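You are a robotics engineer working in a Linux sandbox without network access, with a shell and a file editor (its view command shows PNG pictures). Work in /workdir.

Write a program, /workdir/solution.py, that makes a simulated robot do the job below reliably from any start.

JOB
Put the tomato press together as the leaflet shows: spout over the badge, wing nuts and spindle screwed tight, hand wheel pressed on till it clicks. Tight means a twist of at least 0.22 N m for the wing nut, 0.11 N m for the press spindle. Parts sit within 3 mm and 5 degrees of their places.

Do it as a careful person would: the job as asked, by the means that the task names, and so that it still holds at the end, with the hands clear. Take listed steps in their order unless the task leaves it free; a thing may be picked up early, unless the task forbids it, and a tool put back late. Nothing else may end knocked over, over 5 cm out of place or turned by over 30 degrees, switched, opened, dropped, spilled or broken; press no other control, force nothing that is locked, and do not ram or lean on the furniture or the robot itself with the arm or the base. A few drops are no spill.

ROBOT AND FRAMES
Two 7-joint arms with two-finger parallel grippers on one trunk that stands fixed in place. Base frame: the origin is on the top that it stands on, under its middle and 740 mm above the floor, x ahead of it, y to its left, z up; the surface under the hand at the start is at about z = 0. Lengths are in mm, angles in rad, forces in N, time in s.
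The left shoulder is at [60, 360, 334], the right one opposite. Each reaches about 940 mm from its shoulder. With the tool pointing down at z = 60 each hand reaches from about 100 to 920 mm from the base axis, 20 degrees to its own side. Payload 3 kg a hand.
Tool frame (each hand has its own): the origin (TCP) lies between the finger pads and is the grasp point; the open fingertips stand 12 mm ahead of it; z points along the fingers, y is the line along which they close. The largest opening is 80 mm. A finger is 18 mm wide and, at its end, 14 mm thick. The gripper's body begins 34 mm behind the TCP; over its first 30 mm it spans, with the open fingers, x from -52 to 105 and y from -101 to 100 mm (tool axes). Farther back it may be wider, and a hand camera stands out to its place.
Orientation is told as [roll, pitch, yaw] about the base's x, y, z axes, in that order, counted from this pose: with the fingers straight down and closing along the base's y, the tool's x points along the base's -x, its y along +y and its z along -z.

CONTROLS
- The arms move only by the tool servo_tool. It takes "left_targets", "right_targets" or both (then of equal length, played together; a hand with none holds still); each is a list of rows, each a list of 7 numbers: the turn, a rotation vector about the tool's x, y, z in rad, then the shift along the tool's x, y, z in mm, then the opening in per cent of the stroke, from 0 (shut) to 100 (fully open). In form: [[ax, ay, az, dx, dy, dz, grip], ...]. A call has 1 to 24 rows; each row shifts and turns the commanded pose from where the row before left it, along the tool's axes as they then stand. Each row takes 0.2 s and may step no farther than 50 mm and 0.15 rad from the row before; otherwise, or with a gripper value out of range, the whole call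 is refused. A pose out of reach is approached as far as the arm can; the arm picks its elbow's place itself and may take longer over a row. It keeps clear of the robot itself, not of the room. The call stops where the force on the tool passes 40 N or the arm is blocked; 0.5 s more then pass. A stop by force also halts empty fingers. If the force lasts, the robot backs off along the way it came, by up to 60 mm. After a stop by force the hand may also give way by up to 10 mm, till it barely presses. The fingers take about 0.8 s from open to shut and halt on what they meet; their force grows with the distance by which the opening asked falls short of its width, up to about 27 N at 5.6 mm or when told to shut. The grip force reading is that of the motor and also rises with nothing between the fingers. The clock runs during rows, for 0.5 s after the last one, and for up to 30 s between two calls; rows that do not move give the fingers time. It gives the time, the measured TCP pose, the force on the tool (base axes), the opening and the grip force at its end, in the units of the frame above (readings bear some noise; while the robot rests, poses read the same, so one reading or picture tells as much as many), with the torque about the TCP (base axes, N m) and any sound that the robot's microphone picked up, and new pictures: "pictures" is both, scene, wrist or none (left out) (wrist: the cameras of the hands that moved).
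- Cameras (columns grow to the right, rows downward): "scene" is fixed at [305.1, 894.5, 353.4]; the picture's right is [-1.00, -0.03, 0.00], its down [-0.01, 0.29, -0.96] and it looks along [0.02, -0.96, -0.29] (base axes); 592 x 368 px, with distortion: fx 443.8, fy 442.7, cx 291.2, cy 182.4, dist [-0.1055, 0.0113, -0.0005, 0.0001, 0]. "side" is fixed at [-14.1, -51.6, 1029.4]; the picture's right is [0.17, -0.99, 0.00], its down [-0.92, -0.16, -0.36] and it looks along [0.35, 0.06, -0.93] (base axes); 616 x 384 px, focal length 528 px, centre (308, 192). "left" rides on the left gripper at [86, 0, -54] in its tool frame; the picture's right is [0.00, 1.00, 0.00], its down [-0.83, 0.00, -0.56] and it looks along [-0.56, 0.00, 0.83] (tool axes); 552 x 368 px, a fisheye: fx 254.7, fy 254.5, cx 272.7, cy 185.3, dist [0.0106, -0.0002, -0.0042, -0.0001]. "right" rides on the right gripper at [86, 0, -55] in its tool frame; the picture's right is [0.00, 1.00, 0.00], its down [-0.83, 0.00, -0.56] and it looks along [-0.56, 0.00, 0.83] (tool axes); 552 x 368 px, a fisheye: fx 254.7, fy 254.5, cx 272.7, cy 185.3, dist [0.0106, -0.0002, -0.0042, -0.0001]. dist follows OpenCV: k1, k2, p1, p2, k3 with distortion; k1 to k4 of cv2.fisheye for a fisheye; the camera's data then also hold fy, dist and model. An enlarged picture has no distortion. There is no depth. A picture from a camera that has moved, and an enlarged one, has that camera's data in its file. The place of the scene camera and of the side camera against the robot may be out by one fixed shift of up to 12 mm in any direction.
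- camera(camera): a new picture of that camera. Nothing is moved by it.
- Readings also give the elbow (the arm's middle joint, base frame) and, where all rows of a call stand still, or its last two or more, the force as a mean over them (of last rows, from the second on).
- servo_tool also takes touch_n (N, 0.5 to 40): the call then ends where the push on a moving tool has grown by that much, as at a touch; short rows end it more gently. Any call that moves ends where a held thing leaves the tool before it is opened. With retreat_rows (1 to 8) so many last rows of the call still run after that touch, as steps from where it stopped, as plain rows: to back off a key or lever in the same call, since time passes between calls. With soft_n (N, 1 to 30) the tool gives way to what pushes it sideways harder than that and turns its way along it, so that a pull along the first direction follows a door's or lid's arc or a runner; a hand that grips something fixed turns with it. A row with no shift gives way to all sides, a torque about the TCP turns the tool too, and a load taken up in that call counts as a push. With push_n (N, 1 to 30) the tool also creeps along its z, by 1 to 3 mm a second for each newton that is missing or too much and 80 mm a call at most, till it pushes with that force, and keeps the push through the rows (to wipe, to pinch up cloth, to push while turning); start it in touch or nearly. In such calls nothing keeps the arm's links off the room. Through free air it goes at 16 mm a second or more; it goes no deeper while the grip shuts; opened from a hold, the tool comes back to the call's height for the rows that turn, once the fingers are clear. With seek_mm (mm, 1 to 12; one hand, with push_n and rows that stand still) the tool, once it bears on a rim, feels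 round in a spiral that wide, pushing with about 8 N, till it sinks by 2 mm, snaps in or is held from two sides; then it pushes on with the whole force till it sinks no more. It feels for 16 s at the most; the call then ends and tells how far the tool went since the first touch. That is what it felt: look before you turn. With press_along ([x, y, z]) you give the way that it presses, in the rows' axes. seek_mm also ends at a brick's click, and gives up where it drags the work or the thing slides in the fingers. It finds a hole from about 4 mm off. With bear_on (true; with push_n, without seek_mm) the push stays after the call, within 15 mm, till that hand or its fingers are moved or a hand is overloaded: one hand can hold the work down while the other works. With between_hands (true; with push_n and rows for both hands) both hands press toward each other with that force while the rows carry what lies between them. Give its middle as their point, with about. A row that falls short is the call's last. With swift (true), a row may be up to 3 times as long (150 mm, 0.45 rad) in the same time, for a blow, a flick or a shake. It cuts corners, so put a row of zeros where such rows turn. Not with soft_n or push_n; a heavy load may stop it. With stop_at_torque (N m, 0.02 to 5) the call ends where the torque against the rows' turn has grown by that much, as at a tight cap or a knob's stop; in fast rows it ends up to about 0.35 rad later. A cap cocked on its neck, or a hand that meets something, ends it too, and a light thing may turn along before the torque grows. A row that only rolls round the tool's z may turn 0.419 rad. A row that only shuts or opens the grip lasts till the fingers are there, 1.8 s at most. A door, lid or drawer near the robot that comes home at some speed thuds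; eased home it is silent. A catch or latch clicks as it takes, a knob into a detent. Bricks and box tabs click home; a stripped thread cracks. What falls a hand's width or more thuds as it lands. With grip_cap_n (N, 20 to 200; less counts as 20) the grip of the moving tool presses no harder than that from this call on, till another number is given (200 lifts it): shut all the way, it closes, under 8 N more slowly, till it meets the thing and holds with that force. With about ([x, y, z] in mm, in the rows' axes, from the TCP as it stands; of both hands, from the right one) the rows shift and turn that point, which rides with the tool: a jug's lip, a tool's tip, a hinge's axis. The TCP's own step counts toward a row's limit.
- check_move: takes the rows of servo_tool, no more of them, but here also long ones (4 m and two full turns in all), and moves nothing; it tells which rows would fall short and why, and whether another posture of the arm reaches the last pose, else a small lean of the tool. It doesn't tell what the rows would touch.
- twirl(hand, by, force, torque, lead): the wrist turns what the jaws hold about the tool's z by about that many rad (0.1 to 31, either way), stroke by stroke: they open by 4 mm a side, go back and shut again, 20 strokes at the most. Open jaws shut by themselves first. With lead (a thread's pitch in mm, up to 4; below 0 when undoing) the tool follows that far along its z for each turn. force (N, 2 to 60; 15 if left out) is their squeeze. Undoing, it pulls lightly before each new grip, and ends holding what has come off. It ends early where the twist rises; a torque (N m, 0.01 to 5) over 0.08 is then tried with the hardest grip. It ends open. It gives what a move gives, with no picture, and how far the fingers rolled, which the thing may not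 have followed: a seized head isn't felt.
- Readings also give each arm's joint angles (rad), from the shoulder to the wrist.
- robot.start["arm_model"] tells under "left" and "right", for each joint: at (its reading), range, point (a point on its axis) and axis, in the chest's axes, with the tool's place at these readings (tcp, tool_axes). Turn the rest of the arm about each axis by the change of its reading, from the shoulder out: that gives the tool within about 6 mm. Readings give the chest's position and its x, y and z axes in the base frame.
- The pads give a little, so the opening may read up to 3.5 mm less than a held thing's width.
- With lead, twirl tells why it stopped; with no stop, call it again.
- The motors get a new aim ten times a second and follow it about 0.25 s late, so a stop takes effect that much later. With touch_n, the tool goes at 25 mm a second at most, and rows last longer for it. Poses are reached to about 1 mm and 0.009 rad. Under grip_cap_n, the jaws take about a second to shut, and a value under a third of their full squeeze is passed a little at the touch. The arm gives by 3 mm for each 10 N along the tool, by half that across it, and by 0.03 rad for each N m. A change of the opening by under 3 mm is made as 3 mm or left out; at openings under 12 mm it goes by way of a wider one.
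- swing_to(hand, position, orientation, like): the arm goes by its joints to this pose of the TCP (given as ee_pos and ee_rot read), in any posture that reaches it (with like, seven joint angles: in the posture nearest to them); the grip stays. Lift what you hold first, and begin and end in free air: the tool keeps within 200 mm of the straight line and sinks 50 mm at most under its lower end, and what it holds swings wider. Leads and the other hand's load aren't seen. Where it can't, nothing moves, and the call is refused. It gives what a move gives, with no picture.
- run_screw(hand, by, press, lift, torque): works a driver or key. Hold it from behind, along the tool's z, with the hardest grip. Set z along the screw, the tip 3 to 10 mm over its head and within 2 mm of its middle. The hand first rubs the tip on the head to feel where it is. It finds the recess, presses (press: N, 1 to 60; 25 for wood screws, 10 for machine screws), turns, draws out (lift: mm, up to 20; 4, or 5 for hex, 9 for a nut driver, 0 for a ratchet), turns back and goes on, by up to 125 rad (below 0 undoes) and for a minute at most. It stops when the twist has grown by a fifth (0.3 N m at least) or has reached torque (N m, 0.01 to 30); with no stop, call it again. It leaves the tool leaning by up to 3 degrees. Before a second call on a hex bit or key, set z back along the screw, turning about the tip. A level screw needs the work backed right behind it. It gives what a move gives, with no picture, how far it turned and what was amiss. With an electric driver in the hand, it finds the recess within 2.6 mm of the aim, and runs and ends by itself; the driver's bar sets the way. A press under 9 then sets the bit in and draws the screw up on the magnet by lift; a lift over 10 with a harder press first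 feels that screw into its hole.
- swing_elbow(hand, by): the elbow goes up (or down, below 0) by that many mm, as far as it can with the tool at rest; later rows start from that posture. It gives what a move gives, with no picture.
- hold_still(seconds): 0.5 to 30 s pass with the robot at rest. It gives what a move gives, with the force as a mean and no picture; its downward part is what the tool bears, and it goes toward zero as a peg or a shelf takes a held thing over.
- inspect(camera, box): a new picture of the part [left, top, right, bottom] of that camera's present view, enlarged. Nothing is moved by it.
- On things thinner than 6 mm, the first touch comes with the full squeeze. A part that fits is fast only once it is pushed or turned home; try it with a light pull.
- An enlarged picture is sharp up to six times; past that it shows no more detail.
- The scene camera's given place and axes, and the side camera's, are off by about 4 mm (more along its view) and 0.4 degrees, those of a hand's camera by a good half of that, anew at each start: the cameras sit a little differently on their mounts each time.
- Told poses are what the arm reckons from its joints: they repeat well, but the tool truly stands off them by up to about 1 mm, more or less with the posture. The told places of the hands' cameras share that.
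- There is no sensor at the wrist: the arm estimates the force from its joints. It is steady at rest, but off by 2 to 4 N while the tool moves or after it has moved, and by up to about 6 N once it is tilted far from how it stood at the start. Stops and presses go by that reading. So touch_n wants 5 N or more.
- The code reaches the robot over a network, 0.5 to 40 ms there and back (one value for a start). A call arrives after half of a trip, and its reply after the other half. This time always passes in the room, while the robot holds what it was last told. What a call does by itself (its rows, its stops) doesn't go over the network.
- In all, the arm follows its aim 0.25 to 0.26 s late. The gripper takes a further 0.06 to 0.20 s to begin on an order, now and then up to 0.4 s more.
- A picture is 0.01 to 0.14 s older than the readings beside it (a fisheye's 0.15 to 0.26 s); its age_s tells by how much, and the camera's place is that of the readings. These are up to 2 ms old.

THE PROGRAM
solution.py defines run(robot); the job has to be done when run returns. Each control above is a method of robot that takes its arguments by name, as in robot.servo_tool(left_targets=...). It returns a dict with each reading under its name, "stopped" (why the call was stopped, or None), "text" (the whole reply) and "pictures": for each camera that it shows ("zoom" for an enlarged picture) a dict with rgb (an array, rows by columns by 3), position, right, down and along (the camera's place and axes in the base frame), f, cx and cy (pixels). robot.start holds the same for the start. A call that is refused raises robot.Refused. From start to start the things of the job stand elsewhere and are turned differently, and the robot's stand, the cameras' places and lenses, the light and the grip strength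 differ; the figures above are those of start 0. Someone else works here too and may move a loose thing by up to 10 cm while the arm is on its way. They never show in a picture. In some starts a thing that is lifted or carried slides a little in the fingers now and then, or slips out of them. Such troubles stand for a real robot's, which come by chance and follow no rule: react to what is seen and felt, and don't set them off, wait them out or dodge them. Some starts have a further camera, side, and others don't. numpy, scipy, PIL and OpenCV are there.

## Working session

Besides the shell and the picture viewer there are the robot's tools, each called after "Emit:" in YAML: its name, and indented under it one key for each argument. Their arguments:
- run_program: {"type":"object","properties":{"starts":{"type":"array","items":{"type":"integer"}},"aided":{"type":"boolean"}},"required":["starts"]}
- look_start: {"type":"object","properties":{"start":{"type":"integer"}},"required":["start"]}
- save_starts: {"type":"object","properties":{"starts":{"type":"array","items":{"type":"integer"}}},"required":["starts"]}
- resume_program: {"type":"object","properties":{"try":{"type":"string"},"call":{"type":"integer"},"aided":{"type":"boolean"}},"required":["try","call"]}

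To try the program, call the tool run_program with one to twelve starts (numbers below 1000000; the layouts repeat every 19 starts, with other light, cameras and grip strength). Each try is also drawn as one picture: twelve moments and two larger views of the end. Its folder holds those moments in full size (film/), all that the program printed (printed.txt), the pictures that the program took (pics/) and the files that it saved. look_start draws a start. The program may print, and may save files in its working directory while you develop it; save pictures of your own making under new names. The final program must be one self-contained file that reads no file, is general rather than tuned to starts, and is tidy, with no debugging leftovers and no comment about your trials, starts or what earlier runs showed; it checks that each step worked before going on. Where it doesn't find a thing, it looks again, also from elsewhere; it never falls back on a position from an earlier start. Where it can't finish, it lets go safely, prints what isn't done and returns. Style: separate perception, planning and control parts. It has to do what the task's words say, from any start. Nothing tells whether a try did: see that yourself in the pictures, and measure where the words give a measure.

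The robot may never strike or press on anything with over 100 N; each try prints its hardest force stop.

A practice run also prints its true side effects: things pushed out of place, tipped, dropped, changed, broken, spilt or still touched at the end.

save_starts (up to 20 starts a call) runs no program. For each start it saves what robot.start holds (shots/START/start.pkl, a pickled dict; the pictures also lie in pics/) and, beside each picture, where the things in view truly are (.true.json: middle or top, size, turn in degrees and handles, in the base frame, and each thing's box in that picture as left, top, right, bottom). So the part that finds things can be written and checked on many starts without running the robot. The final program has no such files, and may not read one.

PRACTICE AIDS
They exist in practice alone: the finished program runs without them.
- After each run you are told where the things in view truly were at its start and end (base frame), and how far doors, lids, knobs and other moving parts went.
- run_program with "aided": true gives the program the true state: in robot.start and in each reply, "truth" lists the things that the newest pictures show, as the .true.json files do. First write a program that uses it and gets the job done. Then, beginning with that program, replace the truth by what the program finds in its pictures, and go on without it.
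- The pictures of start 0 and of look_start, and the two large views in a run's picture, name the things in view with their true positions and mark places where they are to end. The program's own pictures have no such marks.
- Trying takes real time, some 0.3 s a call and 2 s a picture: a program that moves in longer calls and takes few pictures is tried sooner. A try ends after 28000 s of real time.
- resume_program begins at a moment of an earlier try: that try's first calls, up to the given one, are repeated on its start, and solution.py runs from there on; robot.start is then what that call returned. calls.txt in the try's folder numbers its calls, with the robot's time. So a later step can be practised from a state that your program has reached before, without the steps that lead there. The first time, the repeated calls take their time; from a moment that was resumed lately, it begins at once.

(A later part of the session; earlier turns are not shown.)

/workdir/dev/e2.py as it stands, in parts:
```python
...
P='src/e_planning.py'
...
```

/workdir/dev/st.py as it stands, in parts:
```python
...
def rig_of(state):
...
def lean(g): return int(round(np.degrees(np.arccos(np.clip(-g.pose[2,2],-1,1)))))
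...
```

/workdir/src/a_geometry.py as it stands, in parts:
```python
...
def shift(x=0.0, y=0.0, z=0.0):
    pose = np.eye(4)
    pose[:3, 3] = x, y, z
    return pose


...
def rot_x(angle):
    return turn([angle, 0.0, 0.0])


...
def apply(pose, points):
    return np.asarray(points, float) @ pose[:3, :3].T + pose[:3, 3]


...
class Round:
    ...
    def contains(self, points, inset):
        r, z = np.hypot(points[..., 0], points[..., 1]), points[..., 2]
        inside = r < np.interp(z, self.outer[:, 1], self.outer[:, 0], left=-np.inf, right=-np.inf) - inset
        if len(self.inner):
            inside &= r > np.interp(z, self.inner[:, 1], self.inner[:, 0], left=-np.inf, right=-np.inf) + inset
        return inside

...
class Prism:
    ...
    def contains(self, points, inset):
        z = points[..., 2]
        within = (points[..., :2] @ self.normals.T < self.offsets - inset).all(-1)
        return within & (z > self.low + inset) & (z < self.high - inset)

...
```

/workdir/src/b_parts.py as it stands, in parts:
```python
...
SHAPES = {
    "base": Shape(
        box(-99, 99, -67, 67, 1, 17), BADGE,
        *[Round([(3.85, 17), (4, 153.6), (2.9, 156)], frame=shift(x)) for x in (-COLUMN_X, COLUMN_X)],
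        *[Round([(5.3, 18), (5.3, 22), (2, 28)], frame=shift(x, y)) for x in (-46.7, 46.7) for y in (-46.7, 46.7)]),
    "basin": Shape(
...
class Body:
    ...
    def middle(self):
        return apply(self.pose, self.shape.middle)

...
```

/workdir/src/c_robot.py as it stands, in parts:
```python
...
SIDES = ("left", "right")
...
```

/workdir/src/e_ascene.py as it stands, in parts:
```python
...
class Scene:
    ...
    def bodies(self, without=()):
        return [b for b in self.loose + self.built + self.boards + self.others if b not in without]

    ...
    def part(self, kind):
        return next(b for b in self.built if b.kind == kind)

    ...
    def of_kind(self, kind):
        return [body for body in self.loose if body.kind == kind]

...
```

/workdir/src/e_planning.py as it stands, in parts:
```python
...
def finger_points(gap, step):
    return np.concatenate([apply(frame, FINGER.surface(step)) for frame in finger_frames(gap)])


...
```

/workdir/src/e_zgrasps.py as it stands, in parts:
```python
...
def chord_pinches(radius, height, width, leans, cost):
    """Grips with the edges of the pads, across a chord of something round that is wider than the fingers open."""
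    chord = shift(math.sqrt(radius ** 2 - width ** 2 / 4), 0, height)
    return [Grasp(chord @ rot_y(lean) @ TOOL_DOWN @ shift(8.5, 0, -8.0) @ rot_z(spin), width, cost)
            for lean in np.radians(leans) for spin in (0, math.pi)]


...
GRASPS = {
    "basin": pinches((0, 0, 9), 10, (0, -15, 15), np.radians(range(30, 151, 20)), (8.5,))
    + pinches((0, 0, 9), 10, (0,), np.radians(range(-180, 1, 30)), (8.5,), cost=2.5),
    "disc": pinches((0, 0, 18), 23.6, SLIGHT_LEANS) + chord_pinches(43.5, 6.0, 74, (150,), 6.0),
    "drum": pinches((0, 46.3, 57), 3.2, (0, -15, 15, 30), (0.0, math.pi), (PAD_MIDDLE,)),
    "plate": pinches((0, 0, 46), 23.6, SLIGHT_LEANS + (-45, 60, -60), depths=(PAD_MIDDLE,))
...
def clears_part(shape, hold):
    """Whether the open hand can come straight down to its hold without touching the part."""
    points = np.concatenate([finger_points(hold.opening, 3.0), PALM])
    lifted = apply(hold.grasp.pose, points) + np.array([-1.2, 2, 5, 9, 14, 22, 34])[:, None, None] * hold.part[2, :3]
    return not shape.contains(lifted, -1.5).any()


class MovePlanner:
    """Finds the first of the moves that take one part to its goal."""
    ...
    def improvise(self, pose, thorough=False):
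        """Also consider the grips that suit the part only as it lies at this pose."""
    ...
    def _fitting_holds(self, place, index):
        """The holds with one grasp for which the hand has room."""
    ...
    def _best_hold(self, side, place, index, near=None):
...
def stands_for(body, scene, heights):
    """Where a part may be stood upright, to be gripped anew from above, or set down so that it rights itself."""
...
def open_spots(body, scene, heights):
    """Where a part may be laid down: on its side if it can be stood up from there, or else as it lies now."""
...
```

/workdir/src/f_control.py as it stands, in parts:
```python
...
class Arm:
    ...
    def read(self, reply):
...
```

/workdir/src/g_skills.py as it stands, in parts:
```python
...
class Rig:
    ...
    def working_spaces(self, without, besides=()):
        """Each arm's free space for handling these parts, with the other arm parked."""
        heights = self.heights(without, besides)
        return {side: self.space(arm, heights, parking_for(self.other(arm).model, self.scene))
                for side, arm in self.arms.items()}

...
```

```bash
cd /workdir && sed -n 12,50p src/b_parts.py; sed -n 1,384p src/e_zgrasps.py
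```

```text
NUT_ROLL = 0.28    # a nut that lies on its side rolls this far, until one wing is on the ground

# How high the level tops, on which other things may lie, are above a thing's underside.
TOPS = {"drying board": BOARD_TOP, "peg board": BOARD_TOP, "base": BASE_TOP, "basin": 4.0, "disc": 7.0, "plate": 6.0,
        "crossbar": 16.0}
TWO_ENDED = ("sleeve", "washer", "drum")    # parts that are the same either way up

SPOUT = cylinder(5, 59, 84, frame=shift(z=9) @ rot_x(math.pi / 2))
BADGE = box(-36, 36, -70, -67, 3, 15)
SPINDLE_TUBE = cylinder(9.4, BOARD_TOP, 42, bore=6.8, frame=TUBE)

SHAPES = {
    "base": Shape(
        box(-99, 99, -67, 67, 1, 17), BADGE,
        *[Round([(3.85, 17), (4, 153.6), (2.9, 156)], frame=shift(x)) for x in (-COLUMN_X, COLUMN_X)],
        *[Round([(5.3, 18), (5.3, 22), (2, 28)], frame=shift(x, y)) for x in (-46.7, 46.7) for y in (-46.7, 46.7)]),
    "basin": Shape(
        Round([(60, 0), (60, 26)], [(57.5, 4), (57.5, 26)]), Round([(5, 4), (5, 12.7), (3.7, 14)]), SPOUT),
    "disc": Shape(
        Round([(43.5, 0.3), (43.5, 7), (11.8, 7), (11.8, 22)], [(6, 0), (6, 22)]),
        Round([(41.4, 8)], [(39.2, 8)])),
    "drum": Shape(Round([(47.8, 0.2), (47.8, 65.8)], [(45.6, 0), (44.6, 1.1), (44.6, 64.9), (45.6, 66)])),
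    "plate": Shape(Round([(43.5, 0), (43.5, 6), (11.9, 6), (11.9, 56), (4, 56), (4, 62.8), (2.8, 64)])),
    "button": Shape(Round([(12, 0.2), (12, 8.8), (12, 13), (11, 14)], [(5.3, 0), (4.7, 0.8), (4.7, 9)])),
    "sleeve": Shape(Round([(10, 0), (10, 110)], [(5.6, 0), (4.5, 1), (4.5, 109), (5.6, 110)])),
    "crossbar": Shape(box(-100, 100, -16, 16, 0, 16), Round([(13.9, 16), (13.9, 24)], [(6.6, 16), (6.6, 23), (7.6, 24)]),
                      *[Round([(4.8, 16)], frame=shift(x)) for x in (-COLUMN_X, COLUMN_X)]),
    "washer": Shape(Round([(10.45, 0), (10.95, 0.5), (10.95, 2.5), (10.45, 3)],
                          [(5.1, 0), (4.5, 0.6), (4.5, 2.4), (5.1, 3)])),
    "nut": Shape(Round([(8, 0.3), (8, 10.8)], [(5.2, 0), (4.3, 0.9), (4.3, 10.1), (5.2, 11)]),
                 *[Prism(WING, -2, 2, rot_z(a) @ rot_x(math.pi / 2)) for a in (0, math.pi)]),
    "spindle": Shape(Round([(3.8, 0), (6, 2.4), (6, 32), (11.8, 32), (11.8, 53.6), (5, 54), (5, 64), (4.2, 65)])),
    "wheel": Shape(Round([(12.7, 0), (12.7, 15.2), (28, 15.2), (28, 25.1)], [(5.2, 0), (5.2, 10)])),
    "drying board": Shape(box(-138, 138, -148, 148, 0, BOARD_TOP)),
    "peg board": Shape(
        box(-119, 119, -129, 129, 0, BOARD_TOP), SPINDLE_TUBE,
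        *[cylinder(3.5, BOARD_TOP, 40, frame=peg) for peg in SLEEVE_PEGS],
        *[Round([(7, BOARD_TOP), (7, WASHER_PEG_TOP), (3.1, WASHER_PEG_TOP), (3.1, 20)], frame=peg) for peg in WASHER_PEGS]),
    "leaflet": Shape(Prism([(-97, 0), (97, 0), (97, 268), (48, 268)], -210, 210, rot_x(math.pi / 2))),


# ======================================================================================
# Planning II: grips, and the moves that bring a part to its place
# ======================================================================================

PAD_MIDDLE = 3.4
PUSHING_GAP = 13.0    # the least opening that is used
HAND_OUTLINE = np.insert(Kinematics.HAND_CORNERS, 3, 1.0, axis=1)


class Grasp(NamedTuple):
    pose: np.ndarray     # of the tool, in the part's frame
    width: float
    cost: float = 0.0

    @property
    def straight(self):
        """Whether the hand is in line with the part."""
        return self.pose[2, 2] < -0.997 and np.linalg.norm(self.pose[:2, 3]) < 4.0


def pinches(point, width, leans, spins=(0.0,), depths=(PAD_MIDDLE, 6.0, 8.0), cost=0.0):
    """Grips across a point of a part. The depth is how far ahead of the TCP that point lies."""
    return [Grasp(shift(*point) @ rot_z(spin) @ rot_y(lean) @ TOOL_DOWN @ shift(z=-depth), width,
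                  cost + 0.6 * abs(lean) + 0.25 * (depth - depths[0]))
            for lean in np.radians(leans) for spin in spins for depth in depths]


def corner_pinches(point, width, leans, cost):
    """Grips across a point just above the ground, with the corners of the leaning fingertips."""
    return [Grasp(shift(*point) @ shift(1.5 / math.tan(2 * lean), 0, -0.7) @ rot_y(lean) @ TOOL_DOWN
                  @ shift(math.copysign(9.0, lean), 0, -FINGER_TIP), width, cost + 0.6 * abs(lean))
            for lean in np.radians(leans)]


def chord_pinches(radius, height, width, leans, cost):
    """Grips with the edges of the pads, across a chord of something round that is wider than the fingers open."""
    chord = shift(math.sqrt(radius ** 2 - width ** 2 / 4), 0, height)
    return [Grasp(chord @ rot_y(lean) @ TOOL_DOWN @ shift(8.5, 0, -8.0) @ rot_z(spin), width, cost)
            for lean in np.radians(leans) for spin in (0, math.pi)]


SLIGHT_LEANS = (0, -15, 15, -30, 30, 45)
ALL_LEANS = (0, *[sign * lean for lean in (15, 30, 40, 50, 62, 75, 90, 110, 130) for sign in (1, -1)])
QUARTER = math.pi / 2
GRASPS = {
    "basin": pinches((0, 0, 9), 10, (0, -15, 15), np.radians(range(30, 151, 20)), (8.5,))
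    + pinches((0, 0, 9), 10, (0,), np.radians(range(-180, 1, 30)), (8.5,), cost=2.5),
    "disc": pinches((0, 0, 18), 23.6, SLIGHT_LEANS) + chord_pinches(43.5, 6.0, 74, (150,), 6.0),
    "drum": pinches((0, 46.3, 57), 3.2, (0, -15, 15, 30), (0.0, math.pi), (PAD_MIDDLE,)),
    "plate": pinches((0, 0, 46), 23.6, SLIGHT_LEANS + (-45, 60, -60), depths=(PAD_MIDDLE,))
    + pinches((0, 0, 48), 23.6, (70, 80, 90, 100, -100), depths=(5.0, 7.5)),
    "button": pinches((0, 0, 8), 24, ALL_LEANS, depths=(6.0, 8.0)),
    "sleeve": pinches((0, 0, 104), 20, (0,), depths=(PAD_MIDDLE,))
    + pinches((0, 0, 97), 20, ALL_LEANS[1:15], depths=(PAD_MIDDLE, 6.0), cost=0.5),
    "crossbar": pinches((0, 0, 9), 32, SLIGHT_LEANS[:5], depths=(5.0, 7.0))
    + pinches((28, 0, 9), 32, SLIGHT_LEANS[:5], (0.0, math.pi), (5.0, 7.0), cost=2.0)
    + pinches((0, 0, 21), 27.8, (0,), (QUARTER,), (9.9,), cost=4.0)
    + pinches((0, 0, 28.5), 27.8, (90, -90), (QUARTER, -QUARTER), (PAD_MIDDLE,), cost=4.0),
    "washer": pinches((0, 0, 1.5), 22, (0, -15, 15), depths=(8.0, 9.5))
    + pinches((0, 0, 1.5), 22, (0,), depths=(11.3,), cost=3.0)
    + corner_pinches((0, 0, 1.5), 22, (-18, 18, -30, 30, -42, 42, -55, 55), 4.0),
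    "nut": pinches((0, 0, 15), 41.5, ALL_LEANS + (150, -150, 180), (QUARTER,), (PAD_MIDDLE, 6.0, 8.0, 9.2))
    + [Grasp(shift(z=7) @ rot_x(QUARTER) @ g.pose, 14.5, g.cost)
       for g in pinches((0, 0, 0), 14.5, (0,), (0.0, math.pi), (6.0,), cost=3.0)],
    "spindle": pinches((0, 0, 46), 23.6, ALL_LEANS)
    + pinches((0, 0, 22), 12.5, (-90, 90), depths=(PAD_MIDDLE,), cost=3.0),
    "wheel": pinches((0, 0, 20), 56, SLIGHT_LEANS + (-45,), depths=(PAD_MIDDLE, 6.0)),
}
# With the fingers on both sides of its hub, a wing nut is turned by its wings as with a spanner.
WING_FORK = pinches((0, 0, 12.6), 18.5, (0,), depths=(PAD_MIDDLE,))
FORK_LAG = 0.65    # how far the wings then trail behind the hand
# How far a part may lean on the edge of its underside, and still fall back upright when it is let go.
SAFE_LEANS = {"basin": (0.8, 1.15), "disc": (1.2,), "drum": (0.5,), "plate": (0.7,), "crossbar": (0.6,), "nut": (0.22, 0.44)}


def pad_contacts(points, spots):
    """Where the pads meet a part's points (tool axes) if the TCP is at each of the spots (x, z):
    the y of both pads, how far inside its pad the worse contact lies, and how skew the two contacts are."""
    x, z = points[:, 0] - spots[:, :1], points[:, 2] - spots[:, 1:]
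    inside = np.minimum(8.8 - np.abs(x), np.minimum(11.2 - z, z + 5.3))
    swept, recess = (np.abs(x) < 10.5) & (z < 13), np.maximum(0, -0.5 * (z + 6))
    ends, margins, spans = [], [], []
    for side in (-1, 1):
        reach = np.where(swept, side * points[:, 1] - recess, -1e3)
        touching = reach > reach.max(1, keepdims=True) - 0.3
        ends.append(side * reach.max(1))
        margins.append(np.where(touching & swept, inside, -9).max(1))
        spans.append([[np.where(touching, sign * v, -1e3).max(1) for v in (x, z)] for sign in (-1, 1)])
    apart = np.maximum(0, -np.minimum(np.add(spans[0][0], spans[1][1]), np.add(spans[0][1], spans[1][0])))
    return *ends, np.minimum(*margins), np.hypot(*apart) / np.maximum(ends[1] - ends[0], 1.0)


def closing_frames(body, swerves):
    """Frames whose y axes are the lines worth closing along: the part's own axes, and those made level."""
    frames = []
    for (x, y, z), swerve in itertools.product(body.pose[:3, :3].T, swerves):
        if abs(z) < 0.6:
            across = shift(*body.middle[:2]) @ rot_z(math.atan2(y, x) - QUARTER + swerve)
            frames += [across @ rot_x(roll) for roll in spaced(0.0, math.asin(z), 0.12)[:3] if roll == 0 or abs(roll) > 0.04]
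    return frames


def improvised_grasps(body, space, swerves, pitches):
    """Grips on a part as it happens to lie, for which the hand has room."""
    reach, grasps = body.shape.reach, []
    points = body.surface(1.2 if reach < 30 else 2.5).astype(np.float32)
    tips = finger_points(0.02, 3.0)
    tips = tips[tips[:, 2] > FINGER_TIP - 1]
    for ground, pitch in itertools.product(closing_frames(body, swerves), np.radians(pitches)):
        frame, across = ground @ rot_y(pitch) @ TOOL_DOWN, min(reach / 2, 40.0)
        levels = apply(inverse(ground), points)[:, 2]
        levels = spaced(max(levels.min() + 9, levels.max() - 22), max(levels.max() + 6, levels.min() + 18), 0.7)
        spots = apply(inverse(frame) @ ground, [(u + 5 * math.sin(pitch), 0, level)
                                                for u in np.linspace(-across, across, 11) for level in levels])
        local = apply(inverse(frame), points).astype(np.float32)
        first, second, margin, skew = pad_contacts(local, spots[:, ::2].astype(np.float32))
        spots[:, 1], widths = (first + second) / 2, second - first
        off_middle = np.linalg.norm((apply(frame, spots + (0, 0, PAD_MIDDLE)) - body.middle)[:, :2], axis=1)
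        costs = 1.0 + 0.6 * abs(pitch) + 0.9 * np.maximum(0, 4.5 - margin) + 6 * skew + 0.06 * off_middle
        valid = np.flatnonzero((margin > 1.0) & (skew < 0.3) & (widths > 2.5) & (widths < FULL_GAP - 8))
        for play in (-0.5, 3.5):
            spread = np.sign(tips[:, 1:2]) * (0, 1, 0) * (widths[valid, None, None] / 2 + play)
            ends = apply(frame, spots[valid, None] + tips + spread)
            valid = valid[(ends[..., 2] > space.heights.height(ends, 1.5) + 0.8).all(1)]
        valid = valid[np.argsort(costs[valid])]
        for spin in (0, math.pi):
            tools = np.tile(frame @ rot_z(spin), (len(valid), 1, 1))
            tools[:, :3, 3] = apply(frame, spots[valid])
            fitting = ((spots[valid[k]], k) for k in np.flatnonzero(space.body_free(tools, 1.5)))
            grasps += [Grasp(inverse(body.pose) @ tools[k], widths[valid[k]], costs[valid[k]])
                       for _, k in itertools.islice(spread_out(fitting, 3.0), 2)]
    return grasps


class Place(NamedTuple):
    """Somewhere for a part to be: all the poses that will do."""

    poses: list
    entry: float = 0.0
    drop: float = 0.0
    support: Body = None
    straight: bool = False     # whether the hand must be in line with the part
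    cost: float = 0.0
    foot: np.ndarray = None    # where the part comes to stand, if it is set down leaning

    def at_rest(self, pose):
        return pose if self.foot is None else placed(upright(pose), self.foot)


class Hold(NamedTuple):
    """A hand on a part."""

    part: np.ndarray
    grasp: Grasp
    opening: float
    rise: float
    cost: float
    joints: np.ndarray = None
    hover: np.ndarray = None

    @property
    def tool(self):
        return moved(self.part @ self.grasp.pose, self.rise * UP)


class Move(NamedTuple):
    side: str
    pick: Hold
    put: Hold
    place: Place

    @property
    def cost(self):
        return self.pick.cost + self.put.cost + self.pick.grasp.cost + self.place.cost


def hand_points(gap, load=None, grasp=None):
    """Points on the hand, and on a shape that it holds, in the tool's frame."""
    points = [HAND.surface(12.0), finger_points(gap, 8.0)]
    if load is not None:
        points.append(apply(inverse(grasp), load.surface(9.0)))
    return np.concatenate(points)


def clears_part(shape, hold):
    """Whether the open hand can come straight down to its hold without touching the part."""
    points = np.concatenate([finger_points(hold.opening, 3.0), PALM])
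    lifted = apply(hold.grasp.pose, points) + np.array([-1.2, 2, 5, 9, 14, 22, 34])[:, None, None] * hold.part[2, :3]
    return not shape.contains(lifted, -1.5).any()


class MovePlanner:
    """Finds the first of the moves that take one part to its goal."""

    def __init__(self, body, spaces, grasps=None):
        self.body, self.spaces, self.grasps = body, spaces, grasps or GRASPS[body.kind]
        self.start = self._place_at(body.pose)
        self._fitting, self._reached = {}, {}

    def improvise(self, pose, thorough=False):
        """Also consider the grips that suit the part only as it lies at this pose."""
        if thorough or tilt_of(pose) > 0.05:
            options = ((0.0, -0.14, 0.14, -0.27, 0.27), range(-55, 56, 5)) if thorough else ((0.0,), range(-45, 46, 15))
            known = np.array([grasp.pose for grasp in self.grasps])
            self.grasps = self.grasps + [
                grasp for grasp in improvised_grasps(Body(self.body.kind, pose), self.spaces["left"], *options)
                if np.abs((known - grasp.pose) * (20, 20, 20, 1)).max((1, 2)).min() > 0.5]

    def start_in_hand(self, side, grasp):
        """Plan from the part being held already."""
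        self.start, self.grasps = Place([]), self.grasps + [grasp]
        hold, key = Hold(self.body.pose, grasp, grasp.width, 0.0, 0.0), (id(self.start), len(self.grasps) - 1)
        self._fitting[key] = self.start, [hold]
        self._reached.update({(s, *key): hold if s == side else None for s in SIDES})

    def _fitting_holds(self, place, index):
        """The holds with one grasp for which the hand has room."""
        key = id(place), index
        if key not in self._fitting:
            grasp, space, holds = self.grasps[index], self.spaces["left"], {}
            tools = np.reshape(place.poses, (-1, 4, 4)) @ grasp.pose
            lowest = (tools[:, 2] @ HAND_OUTLINE.T).min(1) + place.drop
            hopeful = np.flatnonzero((tools[:, 2, 2] < 0.2) & (lowest > 0))
            for rise, play in itertools.product(sorted({0.0, place.drop / 2, place.drop}), (6.0, 3.5)):
                opening = min(max(grasp.width + 2 * play, PUSHING_GAP), FULL_GAP)
                todo = np.array([k for k in hopeful if k not in holds], int)
                poses = shift(z=rise) @ tools[todo]
                fits = space.hand_free(poses, opening, 1.5) if len(todo) else []
                if not any(fits):
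                    continue
                fits[fits] = space.fingers_free(poses[fits], grasp.width - 1, 0.0)
                roomy = space.hand_free(poses[fits], opening, 4.5)
                for k, easy in zip(todo[fits], roomy):
                    cost = 0.2 * rise + 0.2 * (6 - play) + (0.0 if easy else 1.0) + 0.5 * (1 + tools[k, 2, 2])
                    cost += 4.0 * abs(tools[k, 2, 1])
                    holds[k] = Hold(place.poses[k], grasp, opening, rise, cost)
            self._fitting[key] = place, sorted(holds.values(), key=lambda hold: hold.cost)
        return self._fitting[key][1]

    def _best_hold(self, side, place, index, near=None):
        key = side, id(place), index
        if key not in self._reached:
            space, holds = self.spaces[side], self._fitting_holds(place, index)
            ranked = space.ranked_postures([h.tool for h in holds], [h.cost for h in holds], near, place.straight)
            checked = (self._with_hover(space, holds[k]._replace(joints=joints, cost=cost), place)
                       for k, joints, cost in itertools.islice(ranked, 10))
            self._reached[key] = next((hold for hold in checked if hold), None)
        return self._reached[key]

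    def _with_hover(self, space, hold, place):
        for opening in (hold.opening, hold.opening + 10):
            hold = hold._replace(opening=min(opening, FULL_GAP))
            if clears_part(self.body.shape, hold) and space.hand_free([hold.tool], hold.opening, 1.5)[0]:
                points = hand_points(hold.opening, self.body.shape, hold.grasp.pose)
                hover = space.rise_clear(hold.joints, points, max(place.entry + 20, 45))
                return None if hover is None else hold._replace(hover=hover)
        return None

    def carry(self, start, end):
        """The cheapest single move between two places, or None."""
        bounds = []
        for index, grasp in enumerate(self.grasps):
            if (grasp.straight or not end.straight) and self._fitting_holds(start, index) \
                    and self._fitting_holds(end, index):
                least = sum(self._fitting_holds(place, index)[0].cost for place in (start, end))
                bounds.append((least + grasp.cost + end.cost, index))
        best = None
        for bound, index in sorted(bounds):
            if best and best.cost < bound + 1.5:
                break
            for side in self.spaces:
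                pick = self._best_hold(side, start, index)
                put = pick and self._best_hold(side, end, index, pick.joints)
                if put and (not best or Move(side, pick, put, end).cost < best.cost):
                    best = Move(side, pick, put, end)
        return best

    def _place_at(self, pose):
        return Place(look_alikes(self.body.kind, pose))

    def _by_way_of(self, start, stands, goal):
        best = None
        for stand in stands:
            if best and best.cost < stand.cost + 6:
                break
            move = self.carry(start, stand)
            if move and (not best or move.cost < best.cost) and self.carry(self._place_at(stand.at_rest(move.put.part)), goal):
                best = move
        return best

    def first_move(self, goal, stands, spots):
        """Straight to the goal; else to a stand where the part is gripped anew; else to an open spot."""
        move = self.carry(self.start, goal) or self._by_way_of(self.start, stands(), goal)
        if move:
            return move
        for move in itertools.islice(filter(None, (self.carry(self.start, spot) for spot in spots())), 12):
            onward = MovePlanner(Body(self.body.kind, move.put.part), self.spaces)
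            onward.improvise(move.put.part)
            if onward.carry(onward.start, goal) or onward._by_way_of(onward.start, stands(), goal):
                return move
        return None

    def any_move(self, places):
        return next(filter(None, (self.carry(self.start, place) for place in places)), None)

    def holds(self):
        """The sides, each with a hold, that get at the part exactly as it lies; the handiest first."""
        place = Place([self.body.pose])
        holds = [(side, self._best_hold(side, place, index)) for side in self.spaces for index in range(len(self.grasps))]
        return sorted((found for found in holds if found[1]), key=lambda found: found[1].cost)

    def hold_from_above(self):
        """The side, and its hold, with which to turn or press the part where it is; or None."""
        place = Place(look_alikes(self.body.kind, self.body.upright_pose), straight=True)
        index = next(k for k, grasp in enumerate(self.grasps) if grasp.straight)
        holds = [(side, self._best_hold(side, place, index)) for side in self.spaces]
        return min((found for found in holds if found[1]), key=lambda found: found[1].cost, default=None)


def plan_move(body, goal, scene, spaces, holder=None):
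    """The next move that takes a part toward its goal or, without a goal, to an open spot; or None.
    holder: the side and the grasp, if it is held already."""
    planner, heights = MovePlanner(body, spaces), spaces["left"].heights
    stands = functools.lru_cache(None)(lambda: stands_for(body, scene, heights))
    spots = functools.lru_cache(None)(lambda: open_spots(body, scene, heights))

    def search():
        return planner.first_move(goal, stands, spots) if goal else planner.any_move(spots())

    if holder:
        planner.start_in_hand(*holder)
        hanging = TOOL_DOWN @ inverse(holder[1].pose)
        return search() or planner.any_move(spots()) or planner.any_move(spots_for(body, scene, heights, [hanging], 24.0))
    planner.improvise(body.pose)
    move = search() if body.moves < 4 else None
    if move or not body.examined and goal:
        return move
    planner.improvise(body.pose, thorough=True)
    return search()


def crowding(body, way, scene, heights):
    """How cramped a part would lie after a slide: by things and steps around it, and by where on the table that is."""
    spot = body.middle * (1, 1, 0) + way
    rings = np.array([spot + (body.shape.reach + far) * np.array([math.cos(a), math.sin(a), 0])
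                      for far in (3, 12, 30, 60, 100) for a in circle_of(24)])
    steps = np.abs(heights.height(rings, 4.5) - scene.ground(spot[None] + BOARD_TOP * UP))
    return np.sqrt(np.minimum(steps, 100)).mean() + np.linalg.norm(spot - (380, 0.5 * spot[1], 0)) / 50


def pushing_grasps(body, way, space):
    """Poses of the hand with its fingertips behind a part, from which it has room to push the part this way."""
    points, along, grasps = body.surface(2.0), unit(way), []
    for yaw, lean in itertools.product(circle_of(4), np.radians([0, -25, 25, -45, 45])):
        tool = rot_z(math.atan2(way[1], way[0]) + yaw) @ rot_y(lean) @ TOOL_DOWN
        fingers = apply(tool, finger_points(PUSHING_GAP, 3.0))
        tip = fingers[fingers[:, 2] < fingers[:, 2].min() + 0.5].mean(0)
        low = fingers[fingers[:, 2] < tip[2] + np.ptp(points[:, 2])] - tip
        behind = ((body.middle - points) @ along).max() + (low @ along).max() + 3.0
        tool = moved(tool, body.middle * (1, 1, 0) - behind * along - tip + points[:, 2].min() * UP)
        for rise in (1.2, 1.2 + BOARD_TOP):
            poses = [moved(tool, rise * UP + share * way) for share in np.linspace(0, 1, 8)]
            if rise < np.ptp(points[:, 2]) - 1.5 and space.hand_free(poses, PUSHING_GAP, 1.5).all():
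                grasps.append(Grasp(inverse(body.pose) @ poses[0], 0.0))
                break
    return grasps


def plan_push(body, scene, spaces):
    """How to slide a part to where it lies less cramped: the side, its hold, and the way to go; or None."""
    heights, points = spaces["left"].heights, body.surface(3.0)
    ways = [length * np.array([math.cos(a), math.sin(a), 0]) for a in circle_of(16) for length in (25, 50, 80)]
    for way in sorted(ways, key=lambda way: crowding(body, way, scene, heights)):
        swept = points + np.linspace(0, 1, 12)[1:, None, None] * way
        if (heights.height(swept, 0) > swept[..., 2] + 2.5).any() or not spaces["left"].within_walls(swept):
            continue
        grasps = pushing_grasps(body, way, spaces["left"])
        for side, hold in MovePlanner(body, spaces, grasps).holds() if grasps else ():
            if spaces[side].glide(hold.joints, moved(hold.tool, way)) is not None:
                return side, hold, way
    return None
```

```bash
cd /workdir && sed -n 425,500p src/e_zgrasps.py; cat dev/w5.py; cat dev/st.py; ls runs/046_start123/ | grep state; for f in runs/04[356]_start*/log.txt; do awk '/ replan /{c++; if(c>m)m=c} / shut | open /{c=0} END{printf "%s:%d ", substr(FILENAME,15,3), m}' $f; done
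```

```text
    return points + scene.ground(points + BOARD_TOP * UP)[:, None] * UP


def has_room(shape, pose, scene, heights, margin):
    """Whether a part at this pose has level, empty ground under and around it."""
    points = apply(pose, shape.surface(9.0))
    level = points[:, 2].min()
    return heights.height(points, margin).max() < level + 2 and \
        scene.ground(points * (1, 1, 0) + BOARD_TOP * UP, 8.0).min() > level - 3


def spread_out(places, apart):
    """Those of the (point, anything) pairs that are not close to an earlier one."""
    kept = []
    for point, value in places:
        if all(np.linalg.norm(point - other) > apart for other in kept):
            kept.append(point)
            yield point, value


def leaning_poses(body, lean):
    """The ways in which a part can lean on the edge of its underside, in the frame in which it then comes to stand."""
    edge = shift(y=-body.shape.high[1])
    tip = edge @ rot_x(lean) @ inverse(edge)
    if body.kind == "nut":
        return [rot_z(roll) @ tip @ rot_z(-roll) for roll in (0.0, -NUT_ROLL, NUT_ROLL)]
    spins = {"basin": (math.pi,), "crossbar": (0.0,), "drum": (QUARTER, -QUARTER, 0.0)}.get(body.kind, (QUARTER, -QUARTER))
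    return [rot_z(-spin) @ tip @ rot_z(spin) for spin in spins]


def stands_for(body, scene, heights):
    """Where a part may be stood upright, to be gripped anew from above, or set down so that it rights itself."""
    if body.kind in ("spindle", "sleeve"):
        tubes = [board for board in scene.boards if (body.kind, board.kind) == ("spindle", "peg board")]
        return [Place(all_yaws(shift(*apply(board.pose @ TUBE, (0, 0, 10)))), 32.0, 6.0, board) for board in tubes]
    options = ((point, [pose for pose in all_yaws(shift(*point)) if has_room(body.shape, pose, scene, heights, 14.0)])
               for point in ground_points(scene, body.middle))
    stands, leans = [], SAFE_LEANS.get(body.kind, ()) if tilt_of(body.pose) > 0.3 or body.kind == "nut" else ()
    for point, poses in spread_out((option for option in options if option[1]), 80.0):
        groups = [[pose] for pose in poses[::2]] if body.kind == "basin" else [poses]
        for group, lean in itertools.product(groups, (0.0, *leans)):
            tips = leaning_poses(body, lean) if lean else [np.eye(4)]
            cost = 3.0 + np.linalg.norm(point - body.middle) / 300 + lean
            stands.append(Place([pose @ tip for pose in group for tip in tips], cost=cost, foot=point))
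    return stands


def spots_for(body, scene, heights, lies, drop):
    """Where a part may be laid down in one of these ways, with room around it."""
    def poses_at(point):
        for lie, yaw in itertools.product(lies, circle_of(4)):
            pose = rot_z(yaw - yaw_of(lie @ rot_y(-QUARTER))) @ lie
            pose = moved(pose, point - apply(pose, body.shape.middle))
            pose = moved(pose, (point[2] - apply(pose, body.shape.surface(3.0))[:, 2].min()) * UP)
            if has_room(body.shape, pose, scene, heights, 27.0):
                yield pose

    options = ((point, list(poses_at(point))) for point in ground_points(scene, (360, 0.7 * body.middle[1], 0)))
    spread = spread_out((option for option in options if option[1]), 80.0)
    return [Place(look_alikes(body.kind, pose, 4) if LOOKS[body.kind].round else [pose], drop=drop)
            for _, poses in itertools.islice(spread, 7) for pose in poses]


def open_spots(body, scene, heights):
    """Where a part may be laid down: on its side if it can be stood up from there, or else as it lies now."""
    lies, drop = [], 6.0
    if body.kind == "nut":
        lies = [rot_x(QUARTER) @ rot_z(roll) for roll in (-NUT_ROLL, NUT_ROLL)]
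    elif body.kind == "button" and body.pose[2, 2] < -0.5:
        lies = [rot_x(QUARTER)]
    elif body.kind == "wheel" and body.pose[2, 2] < 0.1:
        lies, drop = [rot_x(math.radians(80 if body.pose[2, 2] < -0.5 else 43))], 14.0
    return spots_for(body, scene, heights, lies, drop) + spots_for(body, scene, heights, [body.pose], 6.0)
import sys
S=sys.argv[1:];sys.argv=sys.argv[:1]
exec(open('/workdir/dev/mc.py').read())
n,r,rig,sc,fit,body=case(int(S[1]),ALL if S[0]=='all' else S[0].split(','))
sp=rig.working_spaces([body]);H=sp['left'].heights;P=MovePlanner(body,sp);t=time.time();P.improvise(body.pose);print(len(P.grasps),time.time()-t)
ok=[i for i in range(len(P.grasps)) if P._fitting_holds(P.start,i)]
print('fit',[(i,lean(P.grasps[i]),int(P.grasps[i].width),''.join(s[0] for s in SIDES if P._best_hold(s,P.start,i))) for i in ok],time.time()-t)
st=stands_for(body,sc,H);print(len(st),'stands',time.time()-t)
for p in st[:4]: print(p.foot,round(p.cost,1),[(i,''.join(s[0] for s in SIDES if P._best_hold(s,p,i))) for i in ok if P._fitting_holds(p,i)],time.time()-t)
spots=open_spots(body,sc,H);print(len(spots),'spots',time.time()-t)
for p in spots[:8]: print(p.poses[0][:3,3].round(),p.poses[0][:3,2].round(1),[(i,''.join(s[0] for s in SIDES if P._best_hold(s,p,i))) for i in ok if P._fitting_holds(p,i)][:8],time.time()-t)
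exec(open('/workdir/dev/vis.py').read());exec(open('/workdir/dev/log.py').read());exec(open('/workdir/dev/fake.py').read())
def note(*a): pass
def show(*a): pass
def rig_of(state):
    if state.startswith('found/'):
        n=int(state[6:]);B,walls=pickle.load(open(f'/workdir/dev/found{n}.pkl','rb'));sc=Scene();sc.walls=walls
        for k,p in B:
            b=Body(k,p);(sc.built if k=='base' else sc.others if k=='leaflet' else sc.boards if 'board' in k else sc.loose).append(b)
        for b in sc.boards+sc.built: b.pose[2,3]=0
        for b in sc.loose: sc.set_down(b)
        r=Fake(n%19);rig=Rig(r,sc)
        for s,a in rig.arms.items(): r.q[s]=parking_for(a.model,rig.scene).copy()
        for a in rig.arms.values(): a.read(r.rep())
        return r,rig
    f=glob.glob('/workdir/runs/'+state)[0];n=int(f.split('start')[1].split('/')[0])%19
    r=Fake(n);rig=Rig(r,Scene());load_state(rig,pickle.load(open(f,'rb')))
    for s,a in rig.arms.items(): r.q[s]=parking_for(a.model,rig.scene).copy()
    for a in rig.arms.values(): a.read(r.rep())
    return r,rig
def put_arm(r,rig,side,q,gap=35):
    r.q[side]=np.array(q,float);r.gap[side]=gap;rig.arms[side].opening=gap;rig.arms[side].read(r.rep());return rig.arms[side]
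def lean(g): return int(round(np.degrees(np.arccos(np.clip(-g.pose[2,2],-1,1)))))
import os,json
def survey_views(run,lo=19,hi=56):
    """the near survey views of a run between two call numbers"""
    d=glob.glob('/workdir/runs/'+run+'*')[0];S=pickle.load(open(sorted(glob.glob(d+'/state_*'))[0],'rb'))
    mv=[l.replace('[',' ').replace(']',' ').split() for l in open(d+'/moves.txt')];mv=[m for m in mv if m[2] in 'lr']
    Z=sorted(glob.glob(d+'/pics/*_zoom.json'),key=lambda f:int(os.path.basename(f).split('_')[0]));views=[]
    for f in Z:
        c=json.load(open(f));n=int(os.path.basename(f).split('_')[0])
        if not lo+3<=n<=hi*1.35: continue
        pose=camera_pose(c);best=None
        for m in mv:
            if lo<=int(m[0])<=hi and m[1]=='swing':
                v=[float(x) for x in m[4:10]];T=pose_from_reading(v[:3],v[3:]);e=np.linalg.norm((T@CAMERA_MOUNT)[:3,3]-pose[:3,3])
                if e<6: best=(m[2],T)
        if best is None: continue
        a=S['arms']['left' if best[0]=='l' else 'right']
        v=View(cv2.imread(f[:-4]+'png')[:,:,::-1].copy(),pose@a['mount_error'],c['f'],(c['cx']-.5,c['cy']-.5),[(FINGER,best[1]@fr) for fr in finger_frames(80)]);v.wood=a['wood'];v.name=n;views.append(v)
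    return views
state_0056_basin.pkl
state_0121_disc.pkl
state_0462_surveyed.pkl
state_0775_surveyed.pkl
102:2 106:1 111:1 112:1 113:1 99/:0 114:1 115:1 116:1 117:1 119:1 120:1 118:2 122:1 123:15 124:2 125:1 126:2 130:2 
```

```bash
cd /workdir && cat > /tmp/a.py <<'E'
exec(open('/workdir/dev/st.py').read())
r,rig=rig_of('046_start123/state_0462*');sc=rig.scene;body=sc.of_kind('disc')[0];body.examined=True
print(body.pose,[(b.kind,b.middle.round()) for b in sc.bodies()])
for without in ([],[b for b in sc.loose if b.kind in('drum','plate')]):
    sp=rig.working_spaces([body]+without);H=sp['left'].heights;P=MovePlanner(body,sp);t=time.time();P.improvise(body.pose);print(len(P.grasps),time.time()-t)
    ok=[i for i in range(len(P.grasps)) if P._fitting_holds(P.start,i)]
    print('fit',[(i,lean(P.grasps[i]),int(P.grasps[i].width),''.join(s[0] for s in SIDES if P._best_hold(s,P.start,i))) for i in ok],time.time()-t)
    st=stands_for(body,sc,H);print(len(st),'stands',time.time()-t)
    for p in st[:8]: print(p.foot,round(p.cost,1),[(i,len(P._fitting_holds(p,i)),''.join(s[0] for s in SIDES if P._best_hold(s,p,i))) for i in ok if P._fitting_holds(p,i)],time.time()-t)
    spots=open_spots(body,sc,H);print(len(spots),'spots',time.time()-t)
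    for p in spots[:4]: print(p.poses[0][:3,3].round(),p.poses[0][:3,2].round(1),[(i,''.join(s[0] for s in SIDES if P._best_hold(s,p,i))) for i in ok if P._fitting_holds(p,i)][:8],time.time()-t)
g=GRASPS['disc'][-1];print(g)
print([ (k,clears_part(body.shape,h), h.opening) for k in (-1,-2) for h in P._fitting_holds(P.start,len(GRASPS['disc'])+k)[:2]])
E
python3 /tmp/a.py
```

```text
[[  1.00   0.01   0.00 357.24]
 [  0.01  -1.00  -0.00 217.05]
 [  0.00   0.00  -1.00  30.00]
 [  0.00   0.00   0.00   1.00]] [('crossbar', array([ 431.00, -300.00,   20.00])), ('drum', array([441.00, 112.00,  41.00])), ('plate', array([271.00, 160.00,  40.00])), ('disc', array([357.00, 217.00,  19.00])), ('wheel', array([ 340.00, -449.00,   18.00])), ('sleeve', array([ 361.00, -255.00,   63.00])), ('sleeve', array([ 361.00, -200.00,   63.00])), ('washer', array([ 271.00, -195.00,   18.00])), ('washer', array([ 271.00, -245.00,   18.00])), ('spindle', array([ 417.00, -429.00,   20.00])), ('button', array([ 244.00, -392.00,   15.00])), ('nut', array([ 245.00, -314.00,   16.00])), ('nut', array([ 289.00, -359.00,   16.00])), ('base', array([326.00, -51.00,  78.00])), ('basin', array([326.00, -61.00,  31.00])), ('drying board', array([345.00, 235.00,   4.00])), ('peg board', array([ 341.00, -300.00,   21.00])), ('leaflet', array([618.00, -34.00, 137.00]))]
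20 0.7923698425292969
fit [(18, 150, 74, ''), (19, 150, 74, '')] 0.973222017288208
4 stands 1.1326017379760742
[350.00 240.48   8.00] 3.1 [] 1.1329271793365479
[350.00 240.48   8.00] 4.3 [(18, 7, 'l')] 1.2607784271240234
[260.00 285.48   8.00] 3.4 [] 1.261176347732544
[260.00 285.48   8.00] 4.6 [(18, 14, 'lr')] 1.3253870010375977
8 spots 1.4137201309204102
[395.00 240.00  30.00] [ 0.00 -0.00 -1.00] [(18, ''), (19, '')] 1.4848737716674805
[395.00 240.00  30.00] [ 0.00  0.00 -1.00] [(18, ''), (19, '')] 1.556288242340088
[395.00 240.00  30.00] [-0.00  0.00 -1.00] [(18, ''), (19, '')] 1.6275081634521484
[395.00 240.00  30.00] [-0.00 -0.00 -1.00] [(18, ''), (19, '')] 1.69620680809021
20 0.37304162979125977
fit [(18, 150, 74, ''), (19, 150, 74, '')] 0.7248561382293701
8 stands 0.9796209335327148
[350.00 195.48   8.00] 3.1 [] 0.9799416065216064
[350.00 195.48   8.00] 4.3 [(18, 24, 'lr')] 1.1559786796569824
[350.00 285.48   8.00] 3.2 [] 1.1563599109649658
[350.00 285.48   8.00] 4.4 [(18, 24, 'lr')] 1.2655375003814697
[260.00 150.48   8.00] 3.4 [] 1.265946865081787
[260.00 150.48   8.00] 4.6 [(18, 24, 'lr')] 1.3647692203521729
[260.00 240.48   8.00] 3.3 [] 1.365124225616455
[260.00 240.48   8.00] 4.5 [(18, 24, 'lr')] 1.466186761856079
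16 spots 1.5712339878082275
[350.00 150.00  30.00] [ 0.00 -0.00 -1.00] [(18, ''), (19, '')] 1.678091287612915
[350.00 150.00  30.00] [ 0.00  0.00 -1.00] [(18, ''), (19, '')] 1.795088768005371
[350.00 150.00  30.00] [-0.00  0.00 -1.00] [(18, ''), (19, '')] 1.906869888305664
[350.00 150.00  30.00] [-0.00 -0.00 -1.00] [(18, ''), (19, '')] 2.0186197757720947
Grasp(pose=array([[-0.87, -0.00, -0.50, 34.24],
       [ 0.00, -1.00,  0.00,  0.00],
       [-0.50, -0.00,  0.87,  3.32],
       [ 0.00,  0.00,  0.00,  1.00]]), width=74, cost=6.0)
[(-1, False, 80.0), (-1, False, 80.0), (-2, False, 80.0), (-2, False, 80.0)]
```

```bash
cd /workdir && grep -n "FINGER\b\|def finger_points\|^PALM\|FINGER_TIP =" -A0 src/c_robot.py; sed -n '/^FINGER/,/^class Kinematics/p' src/c_robot.py | head -50; cat > /tmp/a.py <<'E'
exec(open('/workdir/dev/st.py').read())
sh=SHAPES['disc'];part=shift(z=30)@rot_x(math.pi)
for w in (74,73,72,70):
  for ln in (150,165,180):
    for g in chord_pinches(43.5,6.0,w,(ln,),6.0)[:1]:
        P=apply(g.pose,finger_points(80,3.0));L=P+np.array([-1.2,2,5,9,14,22,34])[:,None,None]*part[2,:3]
        bad=[i for i in np.arange(0,3,.25) if sh.contains(L,-i).any()]
        hit=sh.contains(L,-1.5);k=np.argwhere(hit)
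        print(w,ln,bad[:1],[(a,finger_points(80,3.0)[b].round(1).tolist()) for a,b in k[:3]])
E
python3 /tmp/a.py
```

```text
10:FINGER_TIP = 12.0
--
21:FINGER = Shape(
--
27:PALM = box(-24, 24, -70, 70, -36, -32).surface(5.0)
FINGER_TIP = 12.0
CAMERA_MOUNT = shift(86.0, 0.0, -54.0) @ rot_y(-0.5986) @ rot_z(math.pi / 2)

HAND = Shape(
    profile_xz([(-21, -34), (-32, -100), (32, -100), (21, -34)], 104),
    box(-36, 36, -104, 104, -150, -100),
    box(-52, -25, -25, 25, -98, -56),
    cylinder(47, -150, -100),
    box(-16, 16, -16, 16, -30, 1, CAMERA_MOUNT),
    profile_xz([(28, -104), (90, -76), (84, -64), (28, -88)], 7),
)
FINGER = Shape(
    box(-9, 9, 0, 14, -8, FINGER_TIP),
    Prism([(2, -8), (15, -34), (27, -34), (14, -8)], -10.5, 10.5,
          np.array([[0.0, 0, 1, 0], [1, 0, 0, 0], [0, 1, 0, 0], [0, 0, 0, 1]])),
)
TRUNK = Shape(cylinder(60, 0, 80), box(-40, 90, -26, 26, 0, 125))
PALM = box(-24, 24, -70, 70, -36, -32).surface(5.0)


def finger_frames(gap):
    return [shift(y=gap / 2), rot_z(math.pi) @ shift(y=gap / 2)]


def pose_from_reading(position, angles):
    pose = shift(*position)
    pose[:3, :3] = Rotation.from_euler("xyz", angles).as_matrix()
    return pose @ TOOL_DOWN


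def angles_of(pose):
    return Rotation.from_matrix((pose @ TOOL_DOWN)[:3, :3]).as_euler("xyz")


class Kinematics:
74 150 [np.float64(1.5)] [(np.int64(2), [-9.0, 40.0, 12.0]), (np.int64(2), [-9.0, -40.0, 12.0])]
74 165 [np.float64(2.0)] []
74 180 [np.float64(2.5)] []
73 150 [np.float64(2.0)] []
73 165 [np.float64(2.25)] []
73 180 [np.float64(2.75)] []
72 150 [np.float64(2.25)] []
72 165 [np.float64(2.75)] []
72 180 [] []
70 150 [] []
70 165 [] []
70 180 [] []
```

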